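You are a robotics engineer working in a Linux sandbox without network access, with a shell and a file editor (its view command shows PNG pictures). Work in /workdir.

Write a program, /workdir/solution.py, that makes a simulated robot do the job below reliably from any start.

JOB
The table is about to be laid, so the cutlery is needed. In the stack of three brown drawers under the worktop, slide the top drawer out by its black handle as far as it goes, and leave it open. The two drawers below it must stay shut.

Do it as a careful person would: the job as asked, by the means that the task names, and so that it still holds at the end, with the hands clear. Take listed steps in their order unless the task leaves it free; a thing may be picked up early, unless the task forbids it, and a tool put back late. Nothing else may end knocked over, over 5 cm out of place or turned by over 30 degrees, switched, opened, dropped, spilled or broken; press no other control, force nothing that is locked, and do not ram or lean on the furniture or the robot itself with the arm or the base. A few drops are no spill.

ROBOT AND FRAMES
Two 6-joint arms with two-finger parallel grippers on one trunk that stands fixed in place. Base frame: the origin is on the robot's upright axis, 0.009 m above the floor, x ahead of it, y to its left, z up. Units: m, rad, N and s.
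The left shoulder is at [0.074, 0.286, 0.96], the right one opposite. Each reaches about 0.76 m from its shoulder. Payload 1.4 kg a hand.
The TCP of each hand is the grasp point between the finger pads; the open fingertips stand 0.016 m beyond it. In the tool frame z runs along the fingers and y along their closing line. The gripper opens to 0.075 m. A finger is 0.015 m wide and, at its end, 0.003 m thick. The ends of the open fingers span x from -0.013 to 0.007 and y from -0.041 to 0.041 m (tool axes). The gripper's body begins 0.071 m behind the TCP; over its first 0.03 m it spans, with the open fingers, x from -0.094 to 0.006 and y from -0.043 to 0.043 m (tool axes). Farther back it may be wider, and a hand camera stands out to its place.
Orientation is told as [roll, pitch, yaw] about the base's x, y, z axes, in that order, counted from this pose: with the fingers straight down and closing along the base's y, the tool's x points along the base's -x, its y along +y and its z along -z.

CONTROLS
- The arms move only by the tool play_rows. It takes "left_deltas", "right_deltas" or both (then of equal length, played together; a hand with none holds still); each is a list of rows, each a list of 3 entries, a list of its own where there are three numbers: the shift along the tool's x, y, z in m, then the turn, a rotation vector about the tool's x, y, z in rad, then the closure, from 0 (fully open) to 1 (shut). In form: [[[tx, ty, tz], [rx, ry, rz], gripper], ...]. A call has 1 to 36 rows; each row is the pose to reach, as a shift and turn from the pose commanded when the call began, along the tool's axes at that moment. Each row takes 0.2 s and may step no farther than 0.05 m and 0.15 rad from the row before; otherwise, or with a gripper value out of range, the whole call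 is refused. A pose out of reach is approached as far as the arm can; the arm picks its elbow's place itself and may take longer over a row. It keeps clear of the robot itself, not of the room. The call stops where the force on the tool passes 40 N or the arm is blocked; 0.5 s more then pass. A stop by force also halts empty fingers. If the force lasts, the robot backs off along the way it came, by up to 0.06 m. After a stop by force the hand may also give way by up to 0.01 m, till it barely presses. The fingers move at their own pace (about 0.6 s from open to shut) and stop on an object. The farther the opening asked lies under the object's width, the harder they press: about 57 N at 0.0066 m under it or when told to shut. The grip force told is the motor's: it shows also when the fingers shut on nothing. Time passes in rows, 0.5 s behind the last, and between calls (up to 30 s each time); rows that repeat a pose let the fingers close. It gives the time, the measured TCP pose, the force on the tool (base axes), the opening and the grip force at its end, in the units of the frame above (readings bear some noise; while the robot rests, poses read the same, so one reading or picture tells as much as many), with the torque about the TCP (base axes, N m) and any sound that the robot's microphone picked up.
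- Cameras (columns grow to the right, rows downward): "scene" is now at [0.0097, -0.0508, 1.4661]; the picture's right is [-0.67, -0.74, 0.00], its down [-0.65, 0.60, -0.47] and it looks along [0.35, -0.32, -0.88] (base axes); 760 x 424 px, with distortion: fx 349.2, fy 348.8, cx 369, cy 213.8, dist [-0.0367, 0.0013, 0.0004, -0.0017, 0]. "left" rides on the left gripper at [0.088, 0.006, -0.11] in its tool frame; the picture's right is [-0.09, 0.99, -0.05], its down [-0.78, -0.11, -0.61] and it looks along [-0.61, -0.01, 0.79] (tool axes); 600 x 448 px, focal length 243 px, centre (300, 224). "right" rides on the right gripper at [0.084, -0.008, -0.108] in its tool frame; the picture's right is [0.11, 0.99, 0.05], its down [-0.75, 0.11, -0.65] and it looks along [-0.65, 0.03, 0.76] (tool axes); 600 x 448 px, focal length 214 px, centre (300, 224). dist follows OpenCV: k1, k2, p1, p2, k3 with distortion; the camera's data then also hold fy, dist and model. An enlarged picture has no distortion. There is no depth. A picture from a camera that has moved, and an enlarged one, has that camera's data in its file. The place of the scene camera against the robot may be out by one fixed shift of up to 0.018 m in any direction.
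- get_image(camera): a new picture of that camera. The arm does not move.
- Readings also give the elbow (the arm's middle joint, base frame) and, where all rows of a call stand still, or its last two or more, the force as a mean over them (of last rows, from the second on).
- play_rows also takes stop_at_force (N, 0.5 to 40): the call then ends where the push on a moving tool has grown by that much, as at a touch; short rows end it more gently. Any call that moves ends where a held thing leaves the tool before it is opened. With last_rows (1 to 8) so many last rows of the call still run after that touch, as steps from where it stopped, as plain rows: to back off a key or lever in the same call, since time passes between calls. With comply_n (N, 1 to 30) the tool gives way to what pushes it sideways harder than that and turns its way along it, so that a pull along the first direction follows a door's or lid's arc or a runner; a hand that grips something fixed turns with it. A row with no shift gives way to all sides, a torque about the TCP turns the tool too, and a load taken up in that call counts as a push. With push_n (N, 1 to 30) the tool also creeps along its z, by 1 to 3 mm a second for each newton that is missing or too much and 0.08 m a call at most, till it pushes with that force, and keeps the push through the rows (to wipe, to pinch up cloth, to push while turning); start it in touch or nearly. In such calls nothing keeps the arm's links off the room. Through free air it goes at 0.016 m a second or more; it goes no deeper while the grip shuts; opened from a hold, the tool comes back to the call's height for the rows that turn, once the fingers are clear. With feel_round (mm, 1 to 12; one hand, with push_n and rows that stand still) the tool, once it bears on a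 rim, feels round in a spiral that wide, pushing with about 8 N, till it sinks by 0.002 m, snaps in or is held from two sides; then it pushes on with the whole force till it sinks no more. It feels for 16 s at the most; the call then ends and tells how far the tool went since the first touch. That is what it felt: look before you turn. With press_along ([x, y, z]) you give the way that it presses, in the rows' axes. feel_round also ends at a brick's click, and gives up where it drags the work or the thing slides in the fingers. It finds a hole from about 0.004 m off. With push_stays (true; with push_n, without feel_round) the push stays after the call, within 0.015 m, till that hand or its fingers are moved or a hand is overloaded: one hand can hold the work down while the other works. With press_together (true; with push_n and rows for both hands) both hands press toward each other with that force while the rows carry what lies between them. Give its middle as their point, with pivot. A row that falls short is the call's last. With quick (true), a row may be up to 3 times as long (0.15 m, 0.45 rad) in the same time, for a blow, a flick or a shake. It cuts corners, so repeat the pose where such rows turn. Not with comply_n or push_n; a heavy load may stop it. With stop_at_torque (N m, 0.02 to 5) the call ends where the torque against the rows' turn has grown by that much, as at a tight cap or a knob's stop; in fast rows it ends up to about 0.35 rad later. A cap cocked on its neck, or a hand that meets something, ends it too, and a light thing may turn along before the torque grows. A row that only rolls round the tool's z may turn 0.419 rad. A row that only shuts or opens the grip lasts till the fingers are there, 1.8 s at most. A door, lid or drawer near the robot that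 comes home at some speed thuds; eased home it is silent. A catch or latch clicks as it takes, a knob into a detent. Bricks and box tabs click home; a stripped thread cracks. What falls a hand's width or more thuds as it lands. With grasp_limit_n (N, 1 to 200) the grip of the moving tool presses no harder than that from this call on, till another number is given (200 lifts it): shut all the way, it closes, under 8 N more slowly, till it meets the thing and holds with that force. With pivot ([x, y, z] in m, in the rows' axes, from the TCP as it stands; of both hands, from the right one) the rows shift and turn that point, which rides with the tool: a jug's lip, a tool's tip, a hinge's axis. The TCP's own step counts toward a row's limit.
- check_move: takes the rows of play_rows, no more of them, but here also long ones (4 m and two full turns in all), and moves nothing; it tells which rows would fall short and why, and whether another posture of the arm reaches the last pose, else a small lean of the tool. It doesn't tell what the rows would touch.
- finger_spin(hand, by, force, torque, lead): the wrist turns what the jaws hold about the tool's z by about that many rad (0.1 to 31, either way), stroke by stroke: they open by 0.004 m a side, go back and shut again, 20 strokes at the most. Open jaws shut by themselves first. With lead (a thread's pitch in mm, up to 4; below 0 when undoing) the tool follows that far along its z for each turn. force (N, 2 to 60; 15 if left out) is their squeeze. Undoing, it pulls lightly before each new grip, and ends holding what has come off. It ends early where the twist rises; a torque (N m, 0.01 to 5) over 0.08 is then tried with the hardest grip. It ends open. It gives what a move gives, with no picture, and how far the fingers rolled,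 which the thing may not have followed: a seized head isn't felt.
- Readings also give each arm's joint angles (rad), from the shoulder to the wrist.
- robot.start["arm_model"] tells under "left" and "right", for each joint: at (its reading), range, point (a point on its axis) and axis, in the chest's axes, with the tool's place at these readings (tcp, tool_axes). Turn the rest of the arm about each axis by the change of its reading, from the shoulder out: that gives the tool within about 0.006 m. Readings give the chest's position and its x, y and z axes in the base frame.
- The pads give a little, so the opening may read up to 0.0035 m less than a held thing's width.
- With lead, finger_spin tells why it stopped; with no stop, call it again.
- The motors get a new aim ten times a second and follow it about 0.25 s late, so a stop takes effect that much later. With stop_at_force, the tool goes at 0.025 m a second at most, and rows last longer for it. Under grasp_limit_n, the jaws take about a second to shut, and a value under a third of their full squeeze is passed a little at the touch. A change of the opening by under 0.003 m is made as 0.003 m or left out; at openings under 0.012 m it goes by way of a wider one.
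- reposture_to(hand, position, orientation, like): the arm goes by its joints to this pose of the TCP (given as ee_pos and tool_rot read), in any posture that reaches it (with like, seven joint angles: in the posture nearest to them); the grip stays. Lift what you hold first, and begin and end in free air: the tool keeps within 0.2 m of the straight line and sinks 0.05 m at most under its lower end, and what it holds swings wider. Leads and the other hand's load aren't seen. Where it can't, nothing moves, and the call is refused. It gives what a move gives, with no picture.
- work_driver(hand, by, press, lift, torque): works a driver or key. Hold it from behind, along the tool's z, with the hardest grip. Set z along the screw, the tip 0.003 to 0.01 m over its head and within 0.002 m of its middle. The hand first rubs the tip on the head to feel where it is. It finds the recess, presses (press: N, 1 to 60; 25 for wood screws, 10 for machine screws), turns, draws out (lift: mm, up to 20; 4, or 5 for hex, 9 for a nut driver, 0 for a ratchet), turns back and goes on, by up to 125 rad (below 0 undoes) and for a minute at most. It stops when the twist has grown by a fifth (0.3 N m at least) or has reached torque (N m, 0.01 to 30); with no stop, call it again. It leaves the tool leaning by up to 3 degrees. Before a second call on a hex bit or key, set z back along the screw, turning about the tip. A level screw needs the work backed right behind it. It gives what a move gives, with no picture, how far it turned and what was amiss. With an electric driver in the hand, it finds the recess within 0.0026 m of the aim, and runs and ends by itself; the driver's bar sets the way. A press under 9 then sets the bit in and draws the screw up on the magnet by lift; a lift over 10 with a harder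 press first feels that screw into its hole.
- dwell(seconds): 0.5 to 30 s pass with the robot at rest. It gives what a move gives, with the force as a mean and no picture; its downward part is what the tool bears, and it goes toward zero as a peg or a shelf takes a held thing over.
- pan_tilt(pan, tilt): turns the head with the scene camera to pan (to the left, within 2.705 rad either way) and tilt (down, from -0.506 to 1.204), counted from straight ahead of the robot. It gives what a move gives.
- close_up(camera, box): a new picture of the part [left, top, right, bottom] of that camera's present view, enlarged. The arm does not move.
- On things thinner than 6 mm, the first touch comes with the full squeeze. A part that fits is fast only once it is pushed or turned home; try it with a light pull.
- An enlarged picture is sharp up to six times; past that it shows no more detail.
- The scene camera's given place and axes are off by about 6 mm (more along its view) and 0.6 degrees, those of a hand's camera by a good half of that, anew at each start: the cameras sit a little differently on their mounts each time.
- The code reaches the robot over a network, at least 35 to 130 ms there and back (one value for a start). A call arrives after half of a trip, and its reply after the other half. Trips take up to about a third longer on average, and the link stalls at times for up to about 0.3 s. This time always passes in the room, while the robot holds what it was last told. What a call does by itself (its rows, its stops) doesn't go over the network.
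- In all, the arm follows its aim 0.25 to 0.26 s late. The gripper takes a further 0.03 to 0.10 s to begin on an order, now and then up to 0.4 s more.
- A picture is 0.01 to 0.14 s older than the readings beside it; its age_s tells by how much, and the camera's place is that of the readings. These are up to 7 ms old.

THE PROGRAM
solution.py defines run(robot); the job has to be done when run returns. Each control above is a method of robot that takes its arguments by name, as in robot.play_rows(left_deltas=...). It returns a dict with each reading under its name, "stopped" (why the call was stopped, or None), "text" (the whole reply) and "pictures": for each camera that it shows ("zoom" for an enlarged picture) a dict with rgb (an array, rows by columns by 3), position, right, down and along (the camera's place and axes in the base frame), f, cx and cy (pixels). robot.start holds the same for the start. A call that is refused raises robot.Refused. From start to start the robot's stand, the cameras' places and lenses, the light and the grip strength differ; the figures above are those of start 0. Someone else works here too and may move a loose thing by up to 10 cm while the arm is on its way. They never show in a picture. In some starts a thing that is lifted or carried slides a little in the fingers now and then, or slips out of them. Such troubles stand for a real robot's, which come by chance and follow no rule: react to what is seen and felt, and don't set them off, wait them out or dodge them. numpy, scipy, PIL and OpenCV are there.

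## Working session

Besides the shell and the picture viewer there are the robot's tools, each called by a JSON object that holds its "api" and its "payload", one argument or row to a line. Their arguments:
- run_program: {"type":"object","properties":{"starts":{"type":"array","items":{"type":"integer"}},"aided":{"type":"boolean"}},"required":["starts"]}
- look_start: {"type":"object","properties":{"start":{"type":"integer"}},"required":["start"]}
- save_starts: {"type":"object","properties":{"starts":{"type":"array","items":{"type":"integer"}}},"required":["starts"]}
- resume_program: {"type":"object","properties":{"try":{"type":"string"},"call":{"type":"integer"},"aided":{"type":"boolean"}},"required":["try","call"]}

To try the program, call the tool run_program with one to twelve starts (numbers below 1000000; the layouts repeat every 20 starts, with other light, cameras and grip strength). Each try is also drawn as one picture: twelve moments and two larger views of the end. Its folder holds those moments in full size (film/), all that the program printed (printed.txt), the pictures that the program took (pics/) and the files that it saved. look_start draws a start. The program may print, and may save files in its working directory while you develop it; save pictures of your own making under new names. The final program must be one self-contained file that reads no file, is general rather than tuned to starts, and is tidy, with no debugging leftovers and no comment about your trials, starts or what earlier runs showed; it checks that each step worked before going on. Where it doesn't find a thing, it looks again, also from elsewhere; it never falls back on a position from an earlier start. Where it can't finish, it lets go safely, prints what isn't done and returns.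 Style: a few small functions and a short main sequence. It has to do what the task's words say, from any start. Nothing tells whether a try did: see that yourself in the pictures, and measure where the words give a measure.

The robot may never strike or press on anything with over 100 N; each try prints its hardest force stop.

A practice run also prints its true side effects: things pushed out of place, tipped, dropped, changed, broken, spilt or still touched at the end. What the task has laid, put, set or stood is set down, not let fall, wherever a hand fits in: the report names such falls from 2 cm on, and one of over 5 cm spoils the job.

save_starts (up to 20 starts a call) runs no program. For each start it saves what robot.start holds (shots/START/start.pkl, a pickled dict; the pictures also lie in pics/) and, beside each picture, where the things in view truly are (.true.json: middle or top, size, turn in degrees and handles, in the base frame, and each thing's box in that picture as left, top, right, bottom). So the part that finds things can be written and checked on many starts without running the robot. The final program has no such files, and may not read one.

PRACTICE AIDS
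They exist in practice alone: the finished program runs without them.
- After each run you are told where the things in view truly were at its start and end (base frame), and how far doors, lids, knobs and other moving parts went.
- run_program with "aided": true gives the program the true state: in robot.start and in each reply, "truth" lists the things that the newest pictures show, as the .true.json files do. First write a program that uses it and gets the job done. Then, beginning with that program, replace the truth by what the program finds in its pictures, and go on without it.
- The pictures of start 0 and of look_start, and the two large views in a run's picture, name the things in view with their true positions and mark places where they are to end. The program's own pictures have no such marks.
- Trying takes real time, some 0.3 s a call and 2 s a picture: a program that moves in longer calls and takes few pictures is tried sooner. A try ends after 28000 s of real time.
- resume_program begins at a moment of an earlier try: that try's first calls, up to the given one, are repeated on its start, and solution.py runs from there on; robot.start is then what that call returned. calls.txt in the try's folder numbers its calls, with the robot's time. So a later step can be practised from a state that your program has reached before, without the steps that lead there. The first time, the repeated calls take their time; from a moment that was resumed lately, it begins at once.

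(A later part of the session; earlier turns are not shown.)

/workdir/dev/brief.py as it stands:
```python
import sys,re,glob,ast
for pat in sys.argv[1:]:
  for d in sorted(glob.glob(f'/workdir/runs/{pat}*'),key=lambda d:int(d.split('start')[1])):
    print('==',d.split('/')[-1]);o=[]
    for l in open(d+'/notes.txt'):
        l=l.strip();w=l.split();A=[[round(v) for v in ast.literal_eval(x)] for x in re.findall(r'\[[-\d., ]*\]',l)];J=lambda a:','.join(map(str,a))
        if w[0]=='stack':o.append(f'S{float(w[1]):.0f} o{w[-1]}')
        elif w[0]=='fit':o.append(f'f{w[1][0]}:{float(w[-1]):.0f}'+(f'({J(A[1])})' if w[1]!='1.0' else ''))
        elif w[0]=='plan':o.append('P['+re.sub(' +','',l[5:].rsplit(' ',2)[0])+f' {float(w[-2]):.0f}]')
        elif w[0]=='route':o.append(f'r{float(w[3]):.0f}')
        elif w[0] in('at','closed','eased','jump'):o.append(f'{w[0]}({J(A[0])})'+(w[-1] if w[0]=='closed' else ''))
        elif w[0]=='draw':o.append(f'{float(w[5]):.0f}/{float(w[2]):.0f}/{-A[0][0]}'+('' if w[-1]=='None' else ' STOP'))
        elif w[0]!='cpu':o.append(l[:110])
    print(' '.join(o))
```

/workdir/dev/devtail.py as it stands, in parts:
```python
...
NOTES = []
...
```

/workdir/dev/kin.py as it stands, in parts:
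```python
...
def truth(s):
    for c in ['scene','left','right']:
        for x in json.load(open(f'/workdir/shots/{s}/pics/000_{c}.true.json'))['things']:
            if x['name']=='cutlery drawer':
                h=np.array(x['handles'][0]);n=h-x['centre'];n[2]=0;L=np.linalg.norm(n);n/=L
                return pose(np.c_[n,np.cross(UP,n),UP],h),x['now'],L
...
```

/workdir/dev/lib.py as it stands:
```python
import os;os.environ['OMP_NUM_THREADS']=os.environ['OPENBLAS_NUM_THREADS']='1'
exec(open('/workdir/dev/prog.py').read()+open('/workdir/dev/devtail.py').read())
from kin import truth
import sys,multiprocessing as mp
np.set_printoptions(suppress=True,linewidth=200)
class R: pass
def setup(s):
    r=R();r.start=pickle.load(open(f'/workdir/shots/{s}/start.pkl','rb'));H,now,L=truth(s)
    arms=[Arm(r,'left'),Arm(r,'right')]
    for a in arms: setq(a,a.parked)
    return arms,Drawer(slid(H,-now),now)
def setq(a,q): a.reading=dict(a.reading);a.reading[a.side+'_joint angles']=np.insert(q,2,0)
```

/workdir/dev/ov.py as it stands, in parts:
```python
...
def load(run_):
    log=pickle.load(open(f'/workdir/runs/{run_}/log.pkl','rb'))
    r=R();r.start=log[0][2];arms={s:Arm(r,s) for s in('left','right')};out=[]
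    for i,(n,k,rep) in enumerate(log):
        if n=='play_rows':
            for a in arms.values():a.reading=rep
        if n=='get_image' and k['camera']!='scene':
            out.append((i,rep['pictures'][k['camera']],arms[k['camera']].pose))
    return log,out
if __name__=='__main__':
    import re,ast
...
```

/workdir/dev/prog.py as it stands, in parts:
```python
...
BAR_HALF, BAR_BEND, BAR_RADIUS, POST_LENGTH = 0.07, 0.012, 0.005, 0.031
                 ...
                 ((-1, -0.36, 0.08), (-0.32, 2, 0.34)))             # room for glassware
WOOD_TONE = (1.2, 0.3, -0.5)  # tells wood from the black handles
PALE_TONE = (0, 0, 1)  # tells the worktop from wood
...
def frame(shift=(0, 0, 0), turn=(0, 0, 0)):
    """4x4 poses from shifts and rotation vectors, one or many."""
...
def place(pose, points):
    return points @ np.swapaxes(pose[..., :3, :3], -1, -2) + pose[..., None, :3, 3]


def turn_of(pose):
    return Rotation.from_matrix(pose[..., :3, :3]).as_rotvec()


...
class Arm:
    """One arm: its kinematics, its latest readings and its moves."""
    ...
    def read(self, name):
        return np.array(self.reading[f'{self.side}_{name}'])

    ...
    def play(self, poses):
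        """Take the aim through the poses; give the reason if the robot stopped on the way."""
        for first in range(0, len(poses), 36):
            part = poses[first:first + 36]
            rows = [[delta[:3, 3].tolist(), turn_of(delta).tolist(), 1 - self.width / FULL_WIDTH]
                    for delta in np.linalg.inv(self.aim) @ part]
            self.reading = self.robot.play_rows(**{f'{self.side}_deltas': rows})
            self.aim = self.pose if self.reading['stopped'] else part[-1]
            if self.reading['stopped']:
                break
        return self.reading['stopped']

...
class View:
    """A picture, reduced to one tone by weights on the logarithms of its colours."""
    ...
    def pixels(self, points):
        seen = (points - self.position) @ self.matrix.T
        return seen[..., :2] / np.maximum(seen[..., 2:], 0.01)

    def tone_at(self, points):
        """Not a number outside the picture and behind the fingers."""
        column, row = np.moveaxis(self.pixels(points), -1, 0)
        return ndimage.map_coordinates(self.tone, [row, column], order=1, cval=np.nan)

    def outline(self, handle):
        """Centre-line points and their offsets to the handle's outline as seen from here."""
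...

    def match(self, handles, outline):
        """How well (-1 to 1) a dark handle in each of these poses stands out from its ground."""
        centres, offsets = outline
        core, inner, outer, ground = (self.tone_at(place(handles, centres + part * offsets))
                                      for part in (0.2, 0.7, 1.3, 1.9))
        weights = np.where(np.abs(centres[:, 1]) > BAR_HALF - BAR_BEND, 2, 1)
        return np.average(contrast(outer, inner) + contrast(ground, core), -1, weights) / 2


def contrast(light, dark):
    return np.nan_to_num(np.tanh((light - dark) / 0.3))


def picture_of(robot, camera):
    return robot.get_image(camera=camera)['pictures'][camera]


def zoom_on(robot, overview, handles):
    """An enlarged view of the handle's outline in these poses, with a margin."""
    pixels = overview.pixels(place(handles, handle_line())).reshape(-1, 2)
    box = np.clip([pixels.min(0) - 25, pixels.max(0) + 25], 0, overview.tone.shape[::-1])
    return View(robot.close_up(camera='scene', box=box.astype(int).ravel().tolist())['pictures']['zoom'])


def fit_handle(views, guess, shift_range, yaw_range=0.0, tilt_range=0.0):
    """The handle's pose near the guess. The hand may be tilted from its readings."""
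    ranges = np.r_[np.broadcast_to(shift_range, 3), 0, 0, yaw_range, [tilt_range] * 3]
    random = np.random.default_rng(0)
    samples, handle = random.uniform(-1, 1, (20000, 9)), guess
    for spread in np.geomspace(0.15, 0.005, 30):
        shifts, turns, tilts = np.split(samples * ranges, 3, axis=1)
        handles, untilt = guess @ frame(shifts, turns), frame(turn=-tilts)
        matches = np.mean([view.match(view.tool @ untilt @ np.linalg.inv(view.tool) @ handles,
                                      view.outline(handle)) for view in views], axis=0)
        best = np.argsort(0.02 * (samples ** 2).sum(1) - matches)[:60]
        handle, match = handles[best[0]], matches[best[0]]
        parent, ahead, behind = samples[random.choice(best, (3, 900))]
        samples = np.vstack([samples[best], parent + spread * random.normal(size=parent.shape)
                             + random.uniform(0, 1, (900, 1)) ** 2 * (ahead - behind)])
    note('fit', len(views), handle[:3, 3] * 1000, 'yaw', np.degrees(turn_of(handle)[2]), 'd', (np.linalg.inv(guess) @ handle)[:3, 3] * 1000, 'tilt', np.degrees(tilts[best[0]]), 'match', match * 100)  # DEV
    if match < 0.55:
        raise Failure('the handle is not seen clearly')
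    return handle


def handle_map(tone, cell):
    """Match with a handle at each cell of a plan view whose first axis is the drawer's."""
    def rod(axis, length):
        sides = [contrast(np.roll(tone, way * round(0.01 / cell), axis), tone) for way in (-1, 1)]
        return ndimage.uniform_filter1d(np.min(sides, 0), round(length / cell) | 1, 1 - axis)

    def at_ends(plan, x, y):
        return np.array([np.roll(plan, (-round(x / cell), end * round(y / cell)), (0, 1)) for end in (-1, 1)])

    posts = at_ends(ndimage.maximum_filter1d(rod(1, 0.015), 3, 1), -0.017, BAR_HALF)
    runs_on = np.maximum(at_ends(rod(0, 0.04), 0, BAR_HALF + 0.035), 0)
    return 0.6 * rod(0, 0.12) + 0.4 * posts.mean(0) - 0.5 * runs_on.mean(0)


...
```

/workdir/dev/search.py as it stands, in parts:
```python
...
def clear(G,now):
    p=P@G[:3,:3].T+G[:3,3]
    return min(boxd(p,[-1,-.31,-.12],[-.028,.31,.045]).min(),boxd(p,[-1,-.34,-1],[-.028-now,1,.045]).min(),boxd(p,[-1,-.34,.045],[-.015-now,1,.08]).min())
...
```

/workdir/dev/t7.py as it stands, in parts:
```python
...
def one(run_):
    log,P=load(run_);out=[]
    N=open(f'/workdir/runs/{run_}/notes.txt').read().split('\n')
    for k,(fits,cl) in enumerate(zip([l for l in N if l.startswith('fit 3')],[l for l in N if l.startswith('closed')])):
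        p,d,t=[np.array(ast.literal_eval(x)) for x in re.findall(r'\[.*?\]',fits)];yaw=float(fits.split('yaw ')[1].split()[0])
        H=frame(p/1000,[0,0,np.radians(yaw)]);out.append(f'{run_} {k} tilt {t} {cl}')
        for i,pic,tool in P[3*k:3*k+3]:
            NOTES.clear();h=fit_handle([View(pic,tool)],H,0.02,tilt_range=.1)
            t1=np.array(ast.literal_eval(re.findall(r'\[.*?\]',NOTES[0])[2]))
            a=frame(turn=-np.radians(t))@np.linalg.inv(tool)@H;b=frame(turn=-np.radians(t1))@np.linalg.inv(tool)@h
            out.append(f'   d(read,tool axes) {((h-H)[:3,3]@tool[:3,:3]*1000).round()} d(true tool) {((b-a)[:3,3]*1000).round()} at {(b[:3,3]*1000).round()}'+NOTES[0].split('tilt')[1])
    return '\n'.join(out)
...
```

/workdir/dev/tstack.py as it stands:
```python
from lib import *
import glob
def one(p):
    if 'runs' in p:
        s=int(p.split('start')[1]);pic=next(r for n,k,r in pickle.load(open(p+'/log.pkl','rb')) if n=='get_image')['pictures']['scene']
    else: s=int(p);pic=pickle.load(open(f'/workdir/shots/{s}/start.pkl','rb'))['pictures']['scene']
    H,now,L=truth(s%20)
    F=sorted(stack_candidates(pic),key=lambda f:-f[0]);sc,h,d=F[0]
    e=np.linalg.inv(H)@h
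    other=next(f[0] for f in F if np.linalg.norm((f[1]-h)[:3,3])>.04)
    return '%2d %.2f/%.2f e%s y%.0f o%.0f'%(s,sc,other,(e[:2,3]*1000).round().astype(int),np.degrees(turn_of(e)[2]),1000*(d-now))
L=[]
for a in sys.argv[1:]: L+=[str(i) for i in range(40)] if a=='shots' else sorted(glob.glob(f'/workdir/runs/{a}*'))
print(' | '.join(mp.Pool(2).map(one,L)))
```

```bash
cd /workdir/dev; python3 brief.py 010
```

```text
== 010_start20
S184 o56.0 f1:91 P[righty-0.025yaw25dip40cam1 364] r86 r68 f2:76(3,-4,-1) P[righty-0.025yaw25dip40cam1 364] f3:74(0,1,-1) at(1,3,1) closed(1,0,1)9.9 60/5/3 67/9/7 83/12/9 152/8/8 213/6/5 277/6/5 340/5/8 355/4/6 373/9/4 395/10/4 403/10/11 406/13/18 408/17/16 410/22/26 eased(-6,5,1) jump(7,0,-2) r6 f1:83
== 010_start23
S206 o49.0 f1:95 P[lefty0.000yaw-0dip20cam1 371] r98 r75 f2:92(6,5,8) P[lefty0.000yaw-0dip20cam1 371] f3:91(1,-1,-1) at(-3,0,0) closed(-3,-2,0)9.4 51/5/8 53/9/12 58/13/11 66/15/14 131/11/8 197/9/7 258/6/5 319/5/6 354/5/7 362/10/7 370/12/6 381/12/5 390/11/6 398/11/7 401/12/14 403/15/22 eased(-1,-1,0) jump(1,0,-2) r14 f1:84
== 010_start24
S169 o70.0 f1:79 P[righty-0.025yaw-0dip20cam-1 350] r99 r75 f2:75(-7,-10,17) P[righty-0.025yaw-0dip20cam-1 350] f3:72(2,4,8) at(2,0,1) closed(0,2,1)9.9 71/5/-3 74/9/17 80/12/14 143/9/12 206/7/8 267/6/7 328/5/6 356/5/6 362/10/5 371/12/7 380/12/5 390/12/6 400/12/4 404/12/14 405/15/22 eased(-3,2,1) jump(1,-1,-1) r7 f1:56
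== 010_start25
S197 o66.5 f1:94 P[lefty-0.025yaw-11dip20cam1 354] r102 r73 f2:94(18,-2,0) P[lefty-0.025yaw-12dip30cam1 354] f3:92(-2,1,2) at(1,1,1) closed(0,-2,1)9.2 67/5/13 70/10/14 77/13/10 140/10/10 202/9/8 264/8/6 324/7/7 356/7/8 364/12/7 373/13/6 383/13/6 394/13/5 401/13/11 403/14/21 404/18/29 eased(-1,-1,1) jump(3,4,-3) r15 f1:76
== 010_start27
S220 o45.5 f1:89 P[lefty0.000yaw-0dip20cam1 374] r100 r75 f2:94(7,-6,-2) P[lefty0.000yaw-0dip20cam1 374] f3:92(-2,3,0) at(0,0,-1) closed(-1,0,0)9.0 47/5/12 50/9/17 56/13/15 120/9/9 183/7/4 244/6/7 305/5/7 355/5/6 364/10/5 372/10/6 381/11/6 391/11/6 399/11/7 401/11/16 402/15/25 eased(-2,-2,0) jump(1,1,-1) r15 f1:76
== 010_start28
S192 o70.0 f1:94 P[righty0.000yaw-0dip20cam-1 350] r108 r75 f2:87(-10,-13,6) P[righty0.025yaw-0dip20cam-1 350] f3:86(-1,-1,1) at(0,-1,0) closed(-1,2,0)9.7 72/5/5 74/9/2 80/13/10 89/15/11 155/11/9 218/8/7 280/7/9 341/6/7 355/6/6 362/11/7 372/12/7 380/11/5 389/12/5 395/12/9 396/13/17 398/17/24 eased(-1,-2,1) jump(1,-2,-2) r10 f1:86
== 010_start31
S200 o52.5 f1:91 P[lefty-0.025yaw-11dip20cam1 368] r96 r73 f2:92(22,-21,2) P[lefty-0.025yaw-11dip20cam1 368] f3:88(1,-3,0) at(-1,0,0) closed(-2,-1,1)9.6 54/5/9 56/9/16 62/13/10 126/10/7 187/8/10 249/7/6 310/6/7 356/6/6 362/11/5 372/12/6 381/12/5 390/12/5 398/12/10 400/13/18 400/16/25 eased(1,-1,2) jump(0,0,0) r19 f1:60
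== 010_start32
S252 o3.5 f1:94 P[righty-0.065yaw-25dip0cam1 416] r71 r55 f2:81(-14,0,13) P[righty-0.065yaw-35dip10cam1 416] f3:80(6,1,-5) at(1,2,0) closed(1,-3,0)10.9 10/5/18 17/9/10 29/12/9 44/15/10 62/17/9 139/14/8 216/11/6 285/8/7 353/6/4 371/9/5 395/11/5 406/11/12 408/14/18 411/19/23 eased(-3,8,0) jump(8,0,-2) r11 f1:72
== 010_start35
S226 o3.5 f1:93 P[lefty-0.025yaw-12dip30cam1 416] r64 r69 f2:68(-43,1,35) P[lefty-0.025yaw-0dip20cam1 416] f3:67(10,-13,-4) r48 f1:93 P[lefty-0.025yaw-0dip20cam1 417] r72 r75 f2:68(-16,-25,4) P[lefty-0.025yaw11dip20cam1 417] r68 f1:92 P[lefty-0.025yaw11dip20cam1 417] r71 r74 f2:59(-12,-38,-1) P[lefty0.000yaw21dip20cam1 417] r81 f1:93 P[lefty0.000yaw21dip20cam1 417] r69 r71 f2:51(4,-22,-3) r99 f1:92 P[lefty0.000yaw21dip20cam1 417] r69 r71 f2:56(-2,-27,-1) P[lefty0.025yaw21dip20cam1 417] r84 f1:92 P[lefty0.025yaw21dip20cam1 417] r69 r71 f2:49(11,8,-2) r98 f1:92
== 010_start37
S199 o70.0 f1:96 P[righty-0.065yaw-35dip10cam-1 350] r92 r61 f2:92(-16,11,3) P[righty-0.065yaw-45dip20cam-1 350] f3:81(8,1,0) at(-2,1,0) closed(-2,7,0)12.5 73/5/6 80/9/10 90/13/12 107/16/10 184/12/6 253/8/6 319/6/5 358/5/5 374/10/3 394/11/7 396/12/14 398/16/21 400/20/23 eased(-2,-2,0) jump(12,3,0) r9 f1:76
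== 010_start38
S215 o73.5 f1:97 P[righty-0.065yaw-25dip10cam1 346] r93 r62 f2:91(-10,1,-4) P[righty-0.065yaw-25dip10cam1 346] f3:90(-7,-5,6) at(1,1,0) closed(2,-5,1)10.1 78/5/8 83/9/10 92/13/14 104/16/12 118/18/11 192/15/9 265/12/5 334/9/5 358/6/5 370/11/7 389/13/5 405/13/8 408/14/18 409/19/24 eased(-1,1,0) jump(4,0,-3) r6 f1:92
== 010_start39
S202 o35.0 f1:97 P[righty-0.065yaw-45dip20cam-1 385] r90 r60 f2:94(1,-22,11) P[righty-0.065yaw-35dip10cam-1 385] f3:92(1,0,-1) at(1,0,-1) closed(1,4,0)11.3 40/5/6 47/9/8 59/12/8 127/9/7 193/7/6 255/6/4 315/5/5 354/5/5 369/10/5 389/12/4 402/11/9 405/13/14 407/17/18 410/22/21 412/26/29 eased(-2,-3,1) jump(7,2,0) r5 f1:77
```

```bash
cd /workdir/dev; python3 ov.py 010_start35:0 010_start24:0
```

```text
(no output)
```

View /workdir/pics/ov.png

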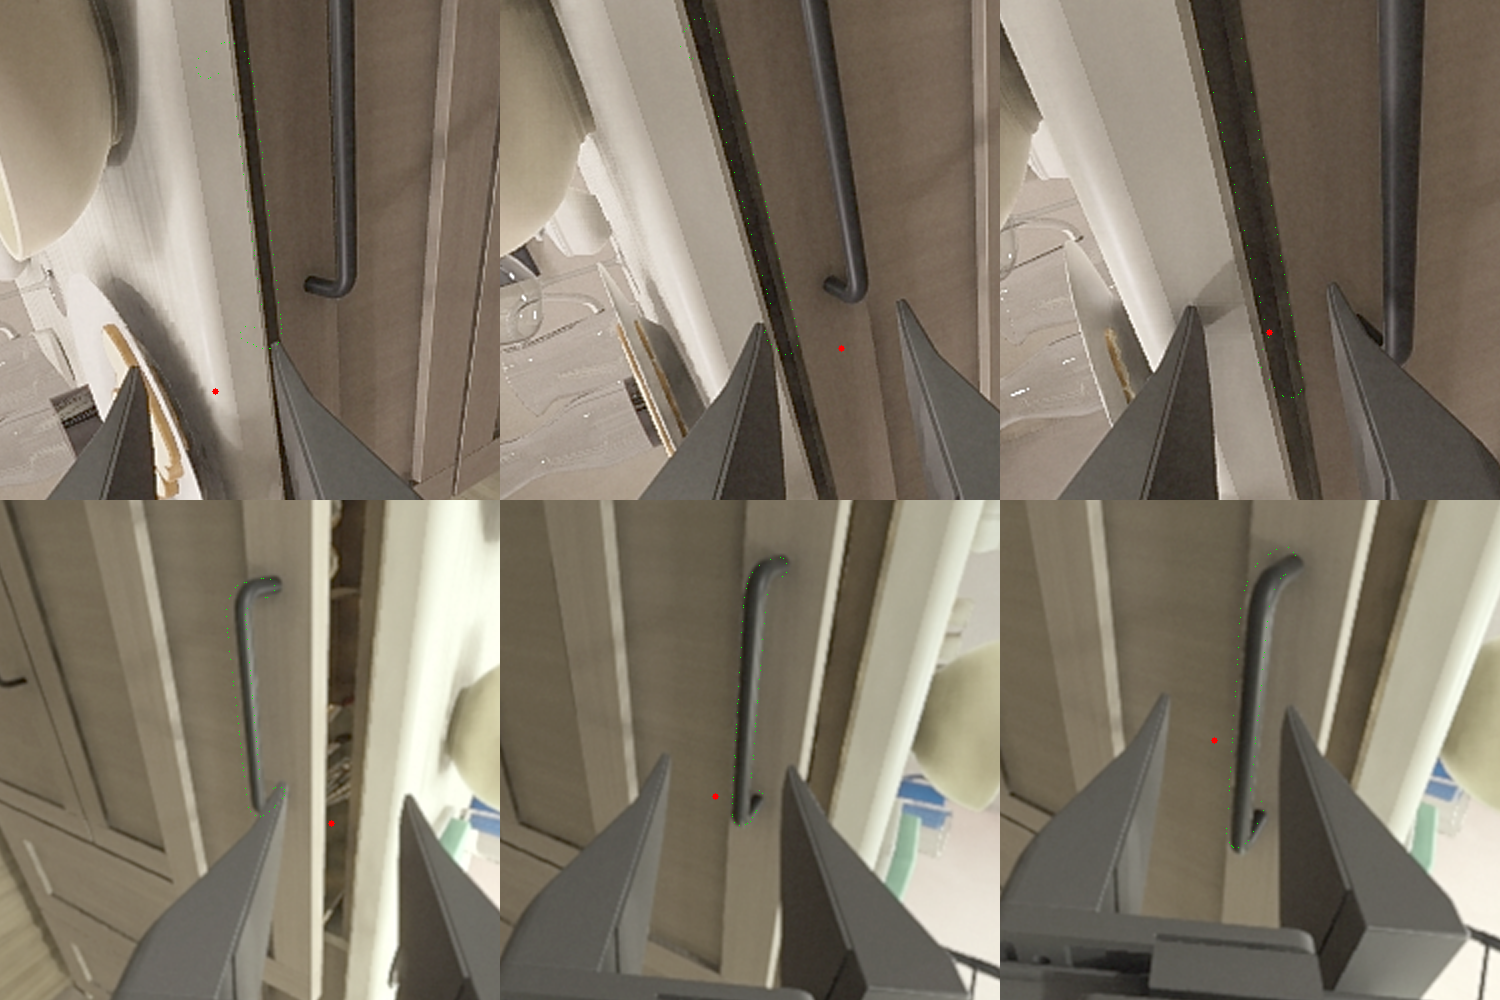

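```bash
cd /workdir/dev; cat > data.py <<'E'
from lib import *
import re,ast,glob
def parse(l):
    p,d,t=[np.array(ast.literal_eval(x)) for x in re.findall(r'\[.*?\]',l)]
    return frame(p/1000,[0,0,np.radians(float(l.split('yaw ')[1].split()[0]))]),d/1000,np.radians(t)
def cases(run_):
    """(name, kind, [(pic, tool)], handle, tilt)"""
    log=pickle.load(open(f'{run_}/log.pkl','rb'));r=R();r.start=log[0][2];arms={s:Arm(r,s) for s in('left','right')};hand=[];zoom=[]
    for n,k,rep in log:
        if n=='play_rows':
            for a in arms.values():a.reading=rep
        if n=='get_image' and k['camera']!='scene':hand.append((rep['pictures'][k['camera']],arms[k['camera']].pose))
        if n=='close_up' and k['camera']=='scene':zoom.append((rep['pictures']['zoom'],None))
    out=[];name=run_.split('/')[-1].replace('_start',':')
    for l in open(f'{run_}/notes.txt'):
        if l.startswith('fit'):
            H,d,t=parse(l)
            if l[4]=='1':out.append((name,'end' if out else 'zoom',[zoom.pop(0)],H,t))
            elif l[4]=='2':
                V=[hand.pop(0),hand.pop(0)]
                if name=='010:35':
                    NOTES.clear();fit_handle([View(*v) for v in V],H@frame(-d),.015,tilt_range=.1);print(NOTES);H,d,t=parse(NOTES[0]);return out+[(name,'hand',V,H,t)]
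                out.append((name,'hand',V,H,t))
            else:hand.pop(0)
    return out[:5]
if __name__=='__main__':
    C=sum(mp.Pool(2).map(cases,[d for a in sys.argv[1:] for d in sorted(glob.glob(f'/workdir/runs/{a}*'))]),[])
    pickle.dump(C,open('cases.pkl','wb'));print(len(C))
E
python3 data.py 006 007 009 010; cat > t8.py <<'E'
from lib import *
C=pickle.load(open('cases.pkl','rb'))
def stats(pic,tool,H,t):
    o=[]
    for w in np.eye(3):
        v=View(pic,tool,w);c,off=v.outline(H);h=v.tool@frame(turn=-t)@np.linalg.inv(v.tool)@H
        o.append(v.tone_at(place(h,c+1.7*off))-v.tone_at(place(h,c+.4*off)))
    o=np.array(o).T;return o[np.isfinite(o).all(1)]
M=np.array([[1/3,1/3,1/3],[1,0,-1],[-.5,1,-.5]])
for kind in('hand','zoom','end'):
    A=[np.vstack([stats(*v,H,t) for v in V])@M.T for n,k,V,H,t in C if k==kind]
    m=np.array([a.mean(0) for a in A]);s=np.array([a.std(0) for a in A])
    print(kind,'mean pct',np.percentile(m,[0,10,50,100],axis=0).T.round(2).tolist(),'sd',np.median(s,0).round(2))
    X=np.vstack(A);print('  lda',np.linalg.solve(np.cov(X.T),X.mean(0)).round(1),[(k,round(np.mean([(a@[1,k,0]>0).mean() for a in A]),3),round(np.min([(a@[1,k,0]>0).mean() for a in A]),2)) for k in(0,.85,1.5,2.5,4,10)])
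G=[]
for n,k,V,H,t in C:
    if k=='hand' and n.split(':')[1] in('35','15','14','32','6'):
        G.append(np.median(stats(*V[1],H@frame([-.04,0,.035]),t)@M.T,0))
print(np.round(G,2))
E
python3 t8.py
```

```text
87
hand mean pct [[0.31, 0.42, 0.53, 0.77], [0.14, 0.16, 0.23, 0.3], [-0.01, -0.0, 0.01, 0.04]] sd [0.39 0.08 0.02]
  lda [  8.   42.4 -15.1] [(0, np.float64(0.881), np.float64(0.72)), (0.85, np.float64(0.969), np.float64(0.77)), (1.5, np.float64(0.995), np.float64(0.93)), (2.5, np.float64(1.0), np.float64(0.99)), (4, np.float64(1.0), np.float64(0.99)), (10, np.float64(0.997), np.float64(0.96))]
zoom mean pct [[0.4, 0.42, 0.56, 0.88], [0.18, 0.21, 0.28, 0.32], [-0.01, -0.01, 0.01, 0.03]] sd [0.39 0.05 0.02]
  lda [ 17.8 132.1 -47.2] [(0, np.float64(0.868), np.float64(0.71)), (0.85, np.float64(0.971), np.float64(0.79)), (1.5, np.float64(1.0), np.float64(1.0)), (2.5, np.float64(1.0), np.float64(1.0)), (4, np.float64(1.0), np.float64(1.0)), (10, np.float64(1.0), np.float64(1.0))]
end mean pct [[0.21, 0.31, 0.59, 0.86], [0.08, 0.16, 0.21, 0.29], [-0.07, -0.05, 0.0, 0.07]] sd [0.37 0.09 0.03]
  lda [ 4.4 24.4 -0.3] [(0, np.float64(0.873), np.float64(0.59)), (0.85, np.float64(0.95), np.float64(0.69)), (1.5, np.float64(0.961), np.float64(0.72)), (2.5, np.float64(0.981), np.float64(0.89)), (4, np.float64(0.985), np.float64(0.87)), (10, np.float64(0.985), np.float64(0.87))]
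[[ 0.44 -0.01  0.01]
 [ 0.16 -0.07  0.  ]
 [ 0.31 -0.09  0.  ]
 [ 0.23  0.08  0.  ]
 [ 0.4   0.    0.01]]
```

```bash
cd /workdir/dev; python3 - <<'E'
s=open('prog.py').read()
def swap(a,b,new):
    global s
    i=s.index(a);j=s.index(b,i);s=s[:i]+new+s[j:]
s=s.replace("WOOD_TONE = (1.2, 0.3, -0.5)","WOOD_TONE = (2.1, 0.15, -1.75)")
swap("    def match(self","def contrast",'''    def stands_out(self, handles, centres, offsets):
        core, inner, outer, ground = (self.tone_at(place(handles, centres + part * offsets))
                                      for part in (0.2, 0.7, 1.3, 1.9))
        return (contrast(outer, inner) + contrast(ground, core)) / 2

    def match(self, handles, outline):
        """How well (up to 1) each pose fits a dark handle; a stripe that runs on is none."""
        centres, offsets = outline
        along = np.abs(centres[:, 1])
        runs_on = [self.stands_out(handles, centres[along < 0.02] + [0, end * (BAR_HALF + 0.04), 0],
                                   offsets[along < 0.02]).mean(-1) for end in (-1, 1)]
        weights = np.where(along > BAR_HALF - BAR_BEND, 2, 1)
        return (np.average(self.stands_out(handles, centres, offsets), -1, weights)
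                - np.maximum(np.max(runs_on, 0) - 0.25, 0))


''')
open('prog.py','w').write(s)
E
cat > tmargin.py <<'E'
from data import *
src=open('prog.py').read();i=src.index('def fit_handle');exec(src[i:src.index('def handle_map')].replace('match < 0.55','False').replace("        best = np.argsort(","        if EX is not None: matches=matches-2*(np.linalg.norm((handles-EX)[:,:3,3],axis=1)<.03)\n        best = np.argsort("))
C=pickle.load(open('cases.pkl','rb'));EX=None
def one(c):
    global EX
    n,k,V,H,t=c;views=[View(*v) for v in V];NOTES.clear();EX=None
    rng=np.random.default_rng(abs(hash(n))%1000)
    if k=='hand':
        h=fit_handle(views,H@frame([-.025,rng.uniform(-.03,.03),.025]),.04,tilt_range=.1);EX=h
        h2=fit_handle(views,H@frame([-.025,0,.025]),.04,tilt_range=.1)
        return f"{n} {float(NOTES[0].split()[-1]):.0f}/{float(NOTES[1].split()[-1]):.0f} {((np.linalg.inv(H)@h)[:3,3]*1000).round().astype(int)}"
    if k=='zoom':
        h=fit_handle(views,H@frame([.005,.005,0],[0,0,.03]),(.02,.02,.005),.15)
        return f"{n} {float(NOTES[0].split()[-1]):.0f} y{np.degrees(turn_of(np.linalg.inv(truth(int(n.split(':')[1])%20)[0])@h)[2]):.1f}"
    h=fit_handle(views,H@frame([-.15,.01,0]),(.235,.025,0),.03)
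    return f"{n} {float(NOTES[0].split()[-1]):.0f} {((np.linalg.inv(H)@h)[:2,3]*1000).round().astype(int)}"
for k in sys.argv[1:]:print(k,re.sub(' +',' ',' | '.join(mp.Pool(2).map(one,[c for c in C if c[1]==k]))))
E
python3 tmargin.py hand zoom end; python3 tstack.py 007 009 010
```

```text
hand 006:0 72/58 [-1 -3 -1] | 006:0 81/73 [5 1 2] | 006:12 93/56 [-1 1 2] | 006:12 91/53 [0 0 3] | 006:13 95/73 [ 1 -1 1] | 006:13 70/69 [-8 -3 5] | 007:1 93/78 [-1 3 2] | 007:1 94/79 [-2 2 2] | 007:10 95/76 [-2 0 -1] | 007:12 92/54 [0 2 3] | 007:12 92/64 [ 4 -5 -1] | 007:6 94/86 [-3 1 5] | 009:1 90/82 [-2 1 3] | 009:14 95/71 [-4 0 1] | 009:15 87/64 [-1 1 2] | 009:17 93/77 [1 0 1] | 009:17 94/74 [4 0 4] | 009:2 93/71 [-1 0 -1] | 009:9 93/57 [ 0 -3 2] | 009:9 93/76 [ 0 -3 3] | 010:20 79/62 [ 1 -2 0] | 010:23 92/72 [-3 0 1] | 010:24 80/73 [-2 1 4] | 010:25 94/66 [-1 -1 0] | 010:27 94/70 [-2 1 0] | 010:28 90/72 [-3 -3 1] | 010:31 92/68 [-2 1 0] | 010:32 91/84 [ 1 -2 1] | 010:35 69/71 [-3 2 1] | 010:37 93/76 [ 1 -1 2] | 010:38 92/85 [-5 0 6] | 010:39 95/75 [1 0 1]
zoom 006:0 97 y-0.3 | 006:12 93 y0.1 | 006:13 96 y-0.1 | 007:1 98 y0.3 | 007:10 97 y0.3 | 007:12 93 y0.1 | 007:6 97 y-0.2 | 009:1 97 y0.3 | 009:14 98 y0.7 | 009:15 98 y1.0 | 009:17 96 y-0.1 | 009:2 96 y-0.5 | 009:9 97 y-0.0 | 010:20 98 y0.5 | 010:23 98 y-0.5 | 010:24 95 y0.9 | 010:25 98 y0.3 | 010:27 96 y-0.1 | 010:28 97 y0.0 | 010:31 98 y0.1 | 010:32 90 y-0.6 | 010:35 98 y-0.2 | 010:37 96 y-0.2 | 010:38 97 y0.3 | 010:39 97 y-0.6
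end 006:0 88 [-1 1] | 006:0 89 [-1 -2] | 006:12 91 [0 0] | 006:13 93 [0 0] | 006:13 75 [-1 1] | 007:1 91 [-1 0] | 007:1 91 [-1 0] | 007:10 94 [0 0] | 007:12 91 [1 1] | 007:12 73 [0 1] | 007:6 77 [-1 0] | 009:1 91 [0 0] | 009:14 93 [1 0] | 009:15 94 [0 0] | 009:17 77 [-1 0] | 009:17 77 [0 0] | 009:2 90 [2 0] | 009:9 93 [0 1] | 009:9 80 [0 0] | 010:20 88 [1 0] | 010:23 93 [1 0] | 010:24 82 [-3 5] | 010:25 93 [-1 -5] | 010:27 90 [ 0 -3] | 010:28 93 [0 0] | 010:31 87 [0 0] | 010:32 78 [0 0] | 010:37 78 [0 0] | 010:38 85 [0 0] | 010:39 74 [0 0]
 1 1.85/1.18 e[22 -2] y-0 o7 | 10 2.36/1.24 e[-6 -3] y-1 o4 | 12 1.60/1.07 e[-9 13] y2 o4 |  6 2.07/1.36 e[-8 18] y0 o0 |  1 1.87/1.17 e[22 -2] y-0 o7 | 14 2.21/1.29 e[-16   2] y2 o4 | 15 2.17/1.23 e[-11 -14] y2 o4 | 17 1.35/1.07 e[ 2 15] y-0 o4 |  2 1.78/0.98 e[3 7] y-3 o1 |  9 1.75/1.22 e[-11   0] y1 o4 | 20 1.93/1.13 e[-1  1] y0 o4 | 23 1.53/0.94 e[-8  7] y1 o3 | 24 1.38/0.93 e[ 5 -5] y2 o2 | 25 1.97/1.11 e[-20  -2] y-1 o5 | 27 2.10/1.19 e[-26  -3] y0 o2 | 28 1.64/0.84 e[ 7 -1] y0 o1 | 31 1.80/1.00 e[-26   8] y0 o-1 | 32 2.08/1.05 e[11 -5] y-1 o4 | 35 2.22/1.24 e[ -8 -14] y-1 o4 | 37 1.56/1.24 e[-5  1] y-0 o0 | 38 1.51/0.99 e[-8  9] y3 o2 | 39 1.82/0.99 e[-8 16] y-3 o3
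```

```bash
cd /workdir/dev; cat > t9.py <<'E'
from data import *
C=pickle.load(open('cases.pkl','rb'));C=[c for c in C if c[1]=='hand'];ims=[]
for i in map(int,sys.argv[1:]):
    n,k,V,H,t=C[i];NOTES.clear();views=[View(*v) for v in V]
    fit_handle(views,H,.04,tilt_range=.1);H,d,t=parse(NOTES[0]);print(n,NOTES[0],truth(int(n.split(':')[1])%20)[0][:3,3]);row=[]
    for v in views:
        NOTES.clear();fit_handle([v],H,.04,tilt_range=.1);print('   ',NOTES[0].split('yaw')[1])
    for (pic,tool),v in zip(V,views):
        im=np.uint8(255*(pic['rgb']/255.)**.6);im[np.isnan(v.tone),2]=160
        c,o=v.outline(H);px=v.pixels(place(tool@frame(turn=-t)@np.linalg.inv(tool)@H,c+o))
        for x in px:cv2.circle(im,tuple(np.int32(x.round())),0,(0,255,0),-1)
        row.append(im[:380,110:490])
    ims.append(np.vstack(row))
cv2.imwrite('/workdir/pics/ov.png',np.hstack(ims)[...,::-1])
E
python3 t9.py 28 5 0 22
```

```text
010:35 fit 2.0 [647.8, -53.1, 832.2] yaw 135.4 d [-2.4, 0.3, 1.0] tilt [2.5, -1.2, 0.8] match 69.5 [ 0.63  -0.047  0.835]
     135.4 d [-20.7, -5.4, -25.5] tilt [0.9, 0.1, -0.4] match 72.4
     135.4 d [-18.9, -6.6, -12.8] tilt [0.7, -0.2, -0.8] match 79.3
006:13 fit 2.0 [714.9, 165.9, 827.0] yaw -86.4 d [3.0, -1.0, 2.3] tilt [0.8, -0.8, -2.8] match 71.3 [0.708 0.237 0.826]
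     -86.4 d [-1.0, -1.6, -0.2] tilt [0.8, -1.2, -2.5] match 78.5
     -86.4 d [-40.9, 3.5, -6.7] tilt [2.1, 2.1, -4.0] match 85.4
006:0 fit 2.0 [647.2, -139.5, 826.1] yaw 140.4 d [0.1, -5.2, -0.4] tilt [0.0, -0.3, -1.9] match 72.4 [ 0.645 -0.153  0.821]
     140.4 d [-3.3, 7.7, -0.5] tilt [0.5, 2.4, -2.9] match 77.3
     140.4 d [-3.6, 1.4, -1.9] tilt [0.3, 1.5, -2.4] match 67.0
010:24 fit 2.0 [631.0, 154.7, 850.4] yaw -127.1 d [-0.1, 0.3, 3.9] tilt [5.0, 0.5, 4.8] match 80.7 [0.644 0.146 0.821]
     -127.1 d [0.1, 5.0, 10.6] tilt [1.4, -2.0, 4.7] match 71.1
     -127.1 d [1.5, -0.7, 5.8] tilt [1.8, 0.8, 4.7] match 88.5
```

View /workdir/pics/ov.png

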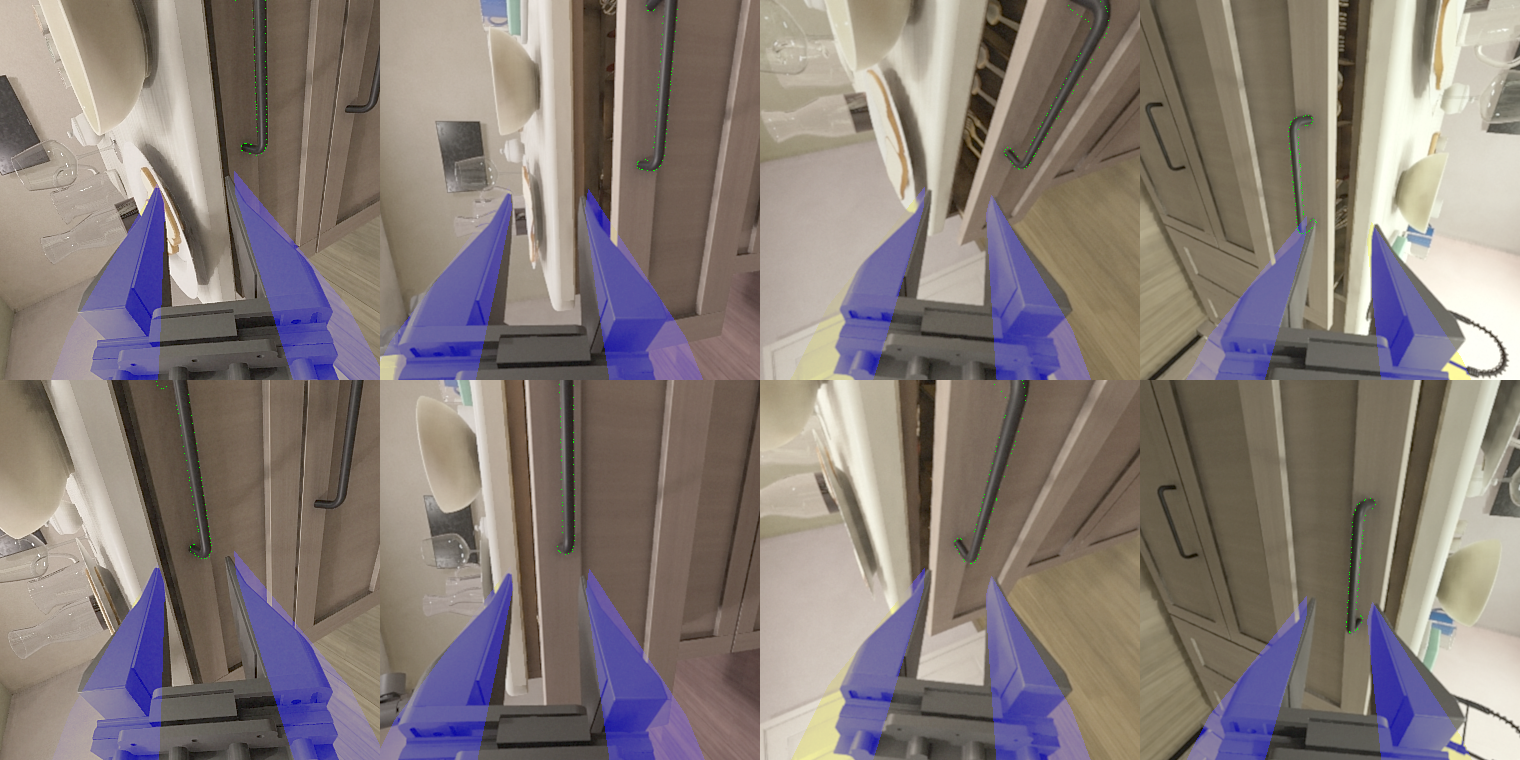

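```bash
cd /workdir/dev; cat > snaps.py <<'E'
from lib import *
import glob
ims=[]
for d in [d for a in sys.argv[1:] for d in sorted(glob.glob(f'/workdir/runs/{a}*'))]:
    P=[r['pictures']['zoom']['rgb'] for n,k,r in pickle.load(open(d+'/log.pkl','rb')) if n=='close_up' and k['camera']!='scene'][:2]
    for p in P:
        im=cv2.resize(np.uint8(255*(p[:,170:430]/255.)**.55),(156,270),interpolation=cv2.INTER_AREA);cv2.putText(im,d.split('start')[1],(2,14),0,.5,(255,255,0));ims.append(im)
while len(ims)%9:ims.append(ims[0]*0)
cv2.imwrite('/workdir/pics/ov.png',np.vstack([np.hstack(ims[i:i+9]) for i in range(0,len(ims),9)])[...,::-1])
E
python3 snaps.py 009 010
```

```text
(no output)
```

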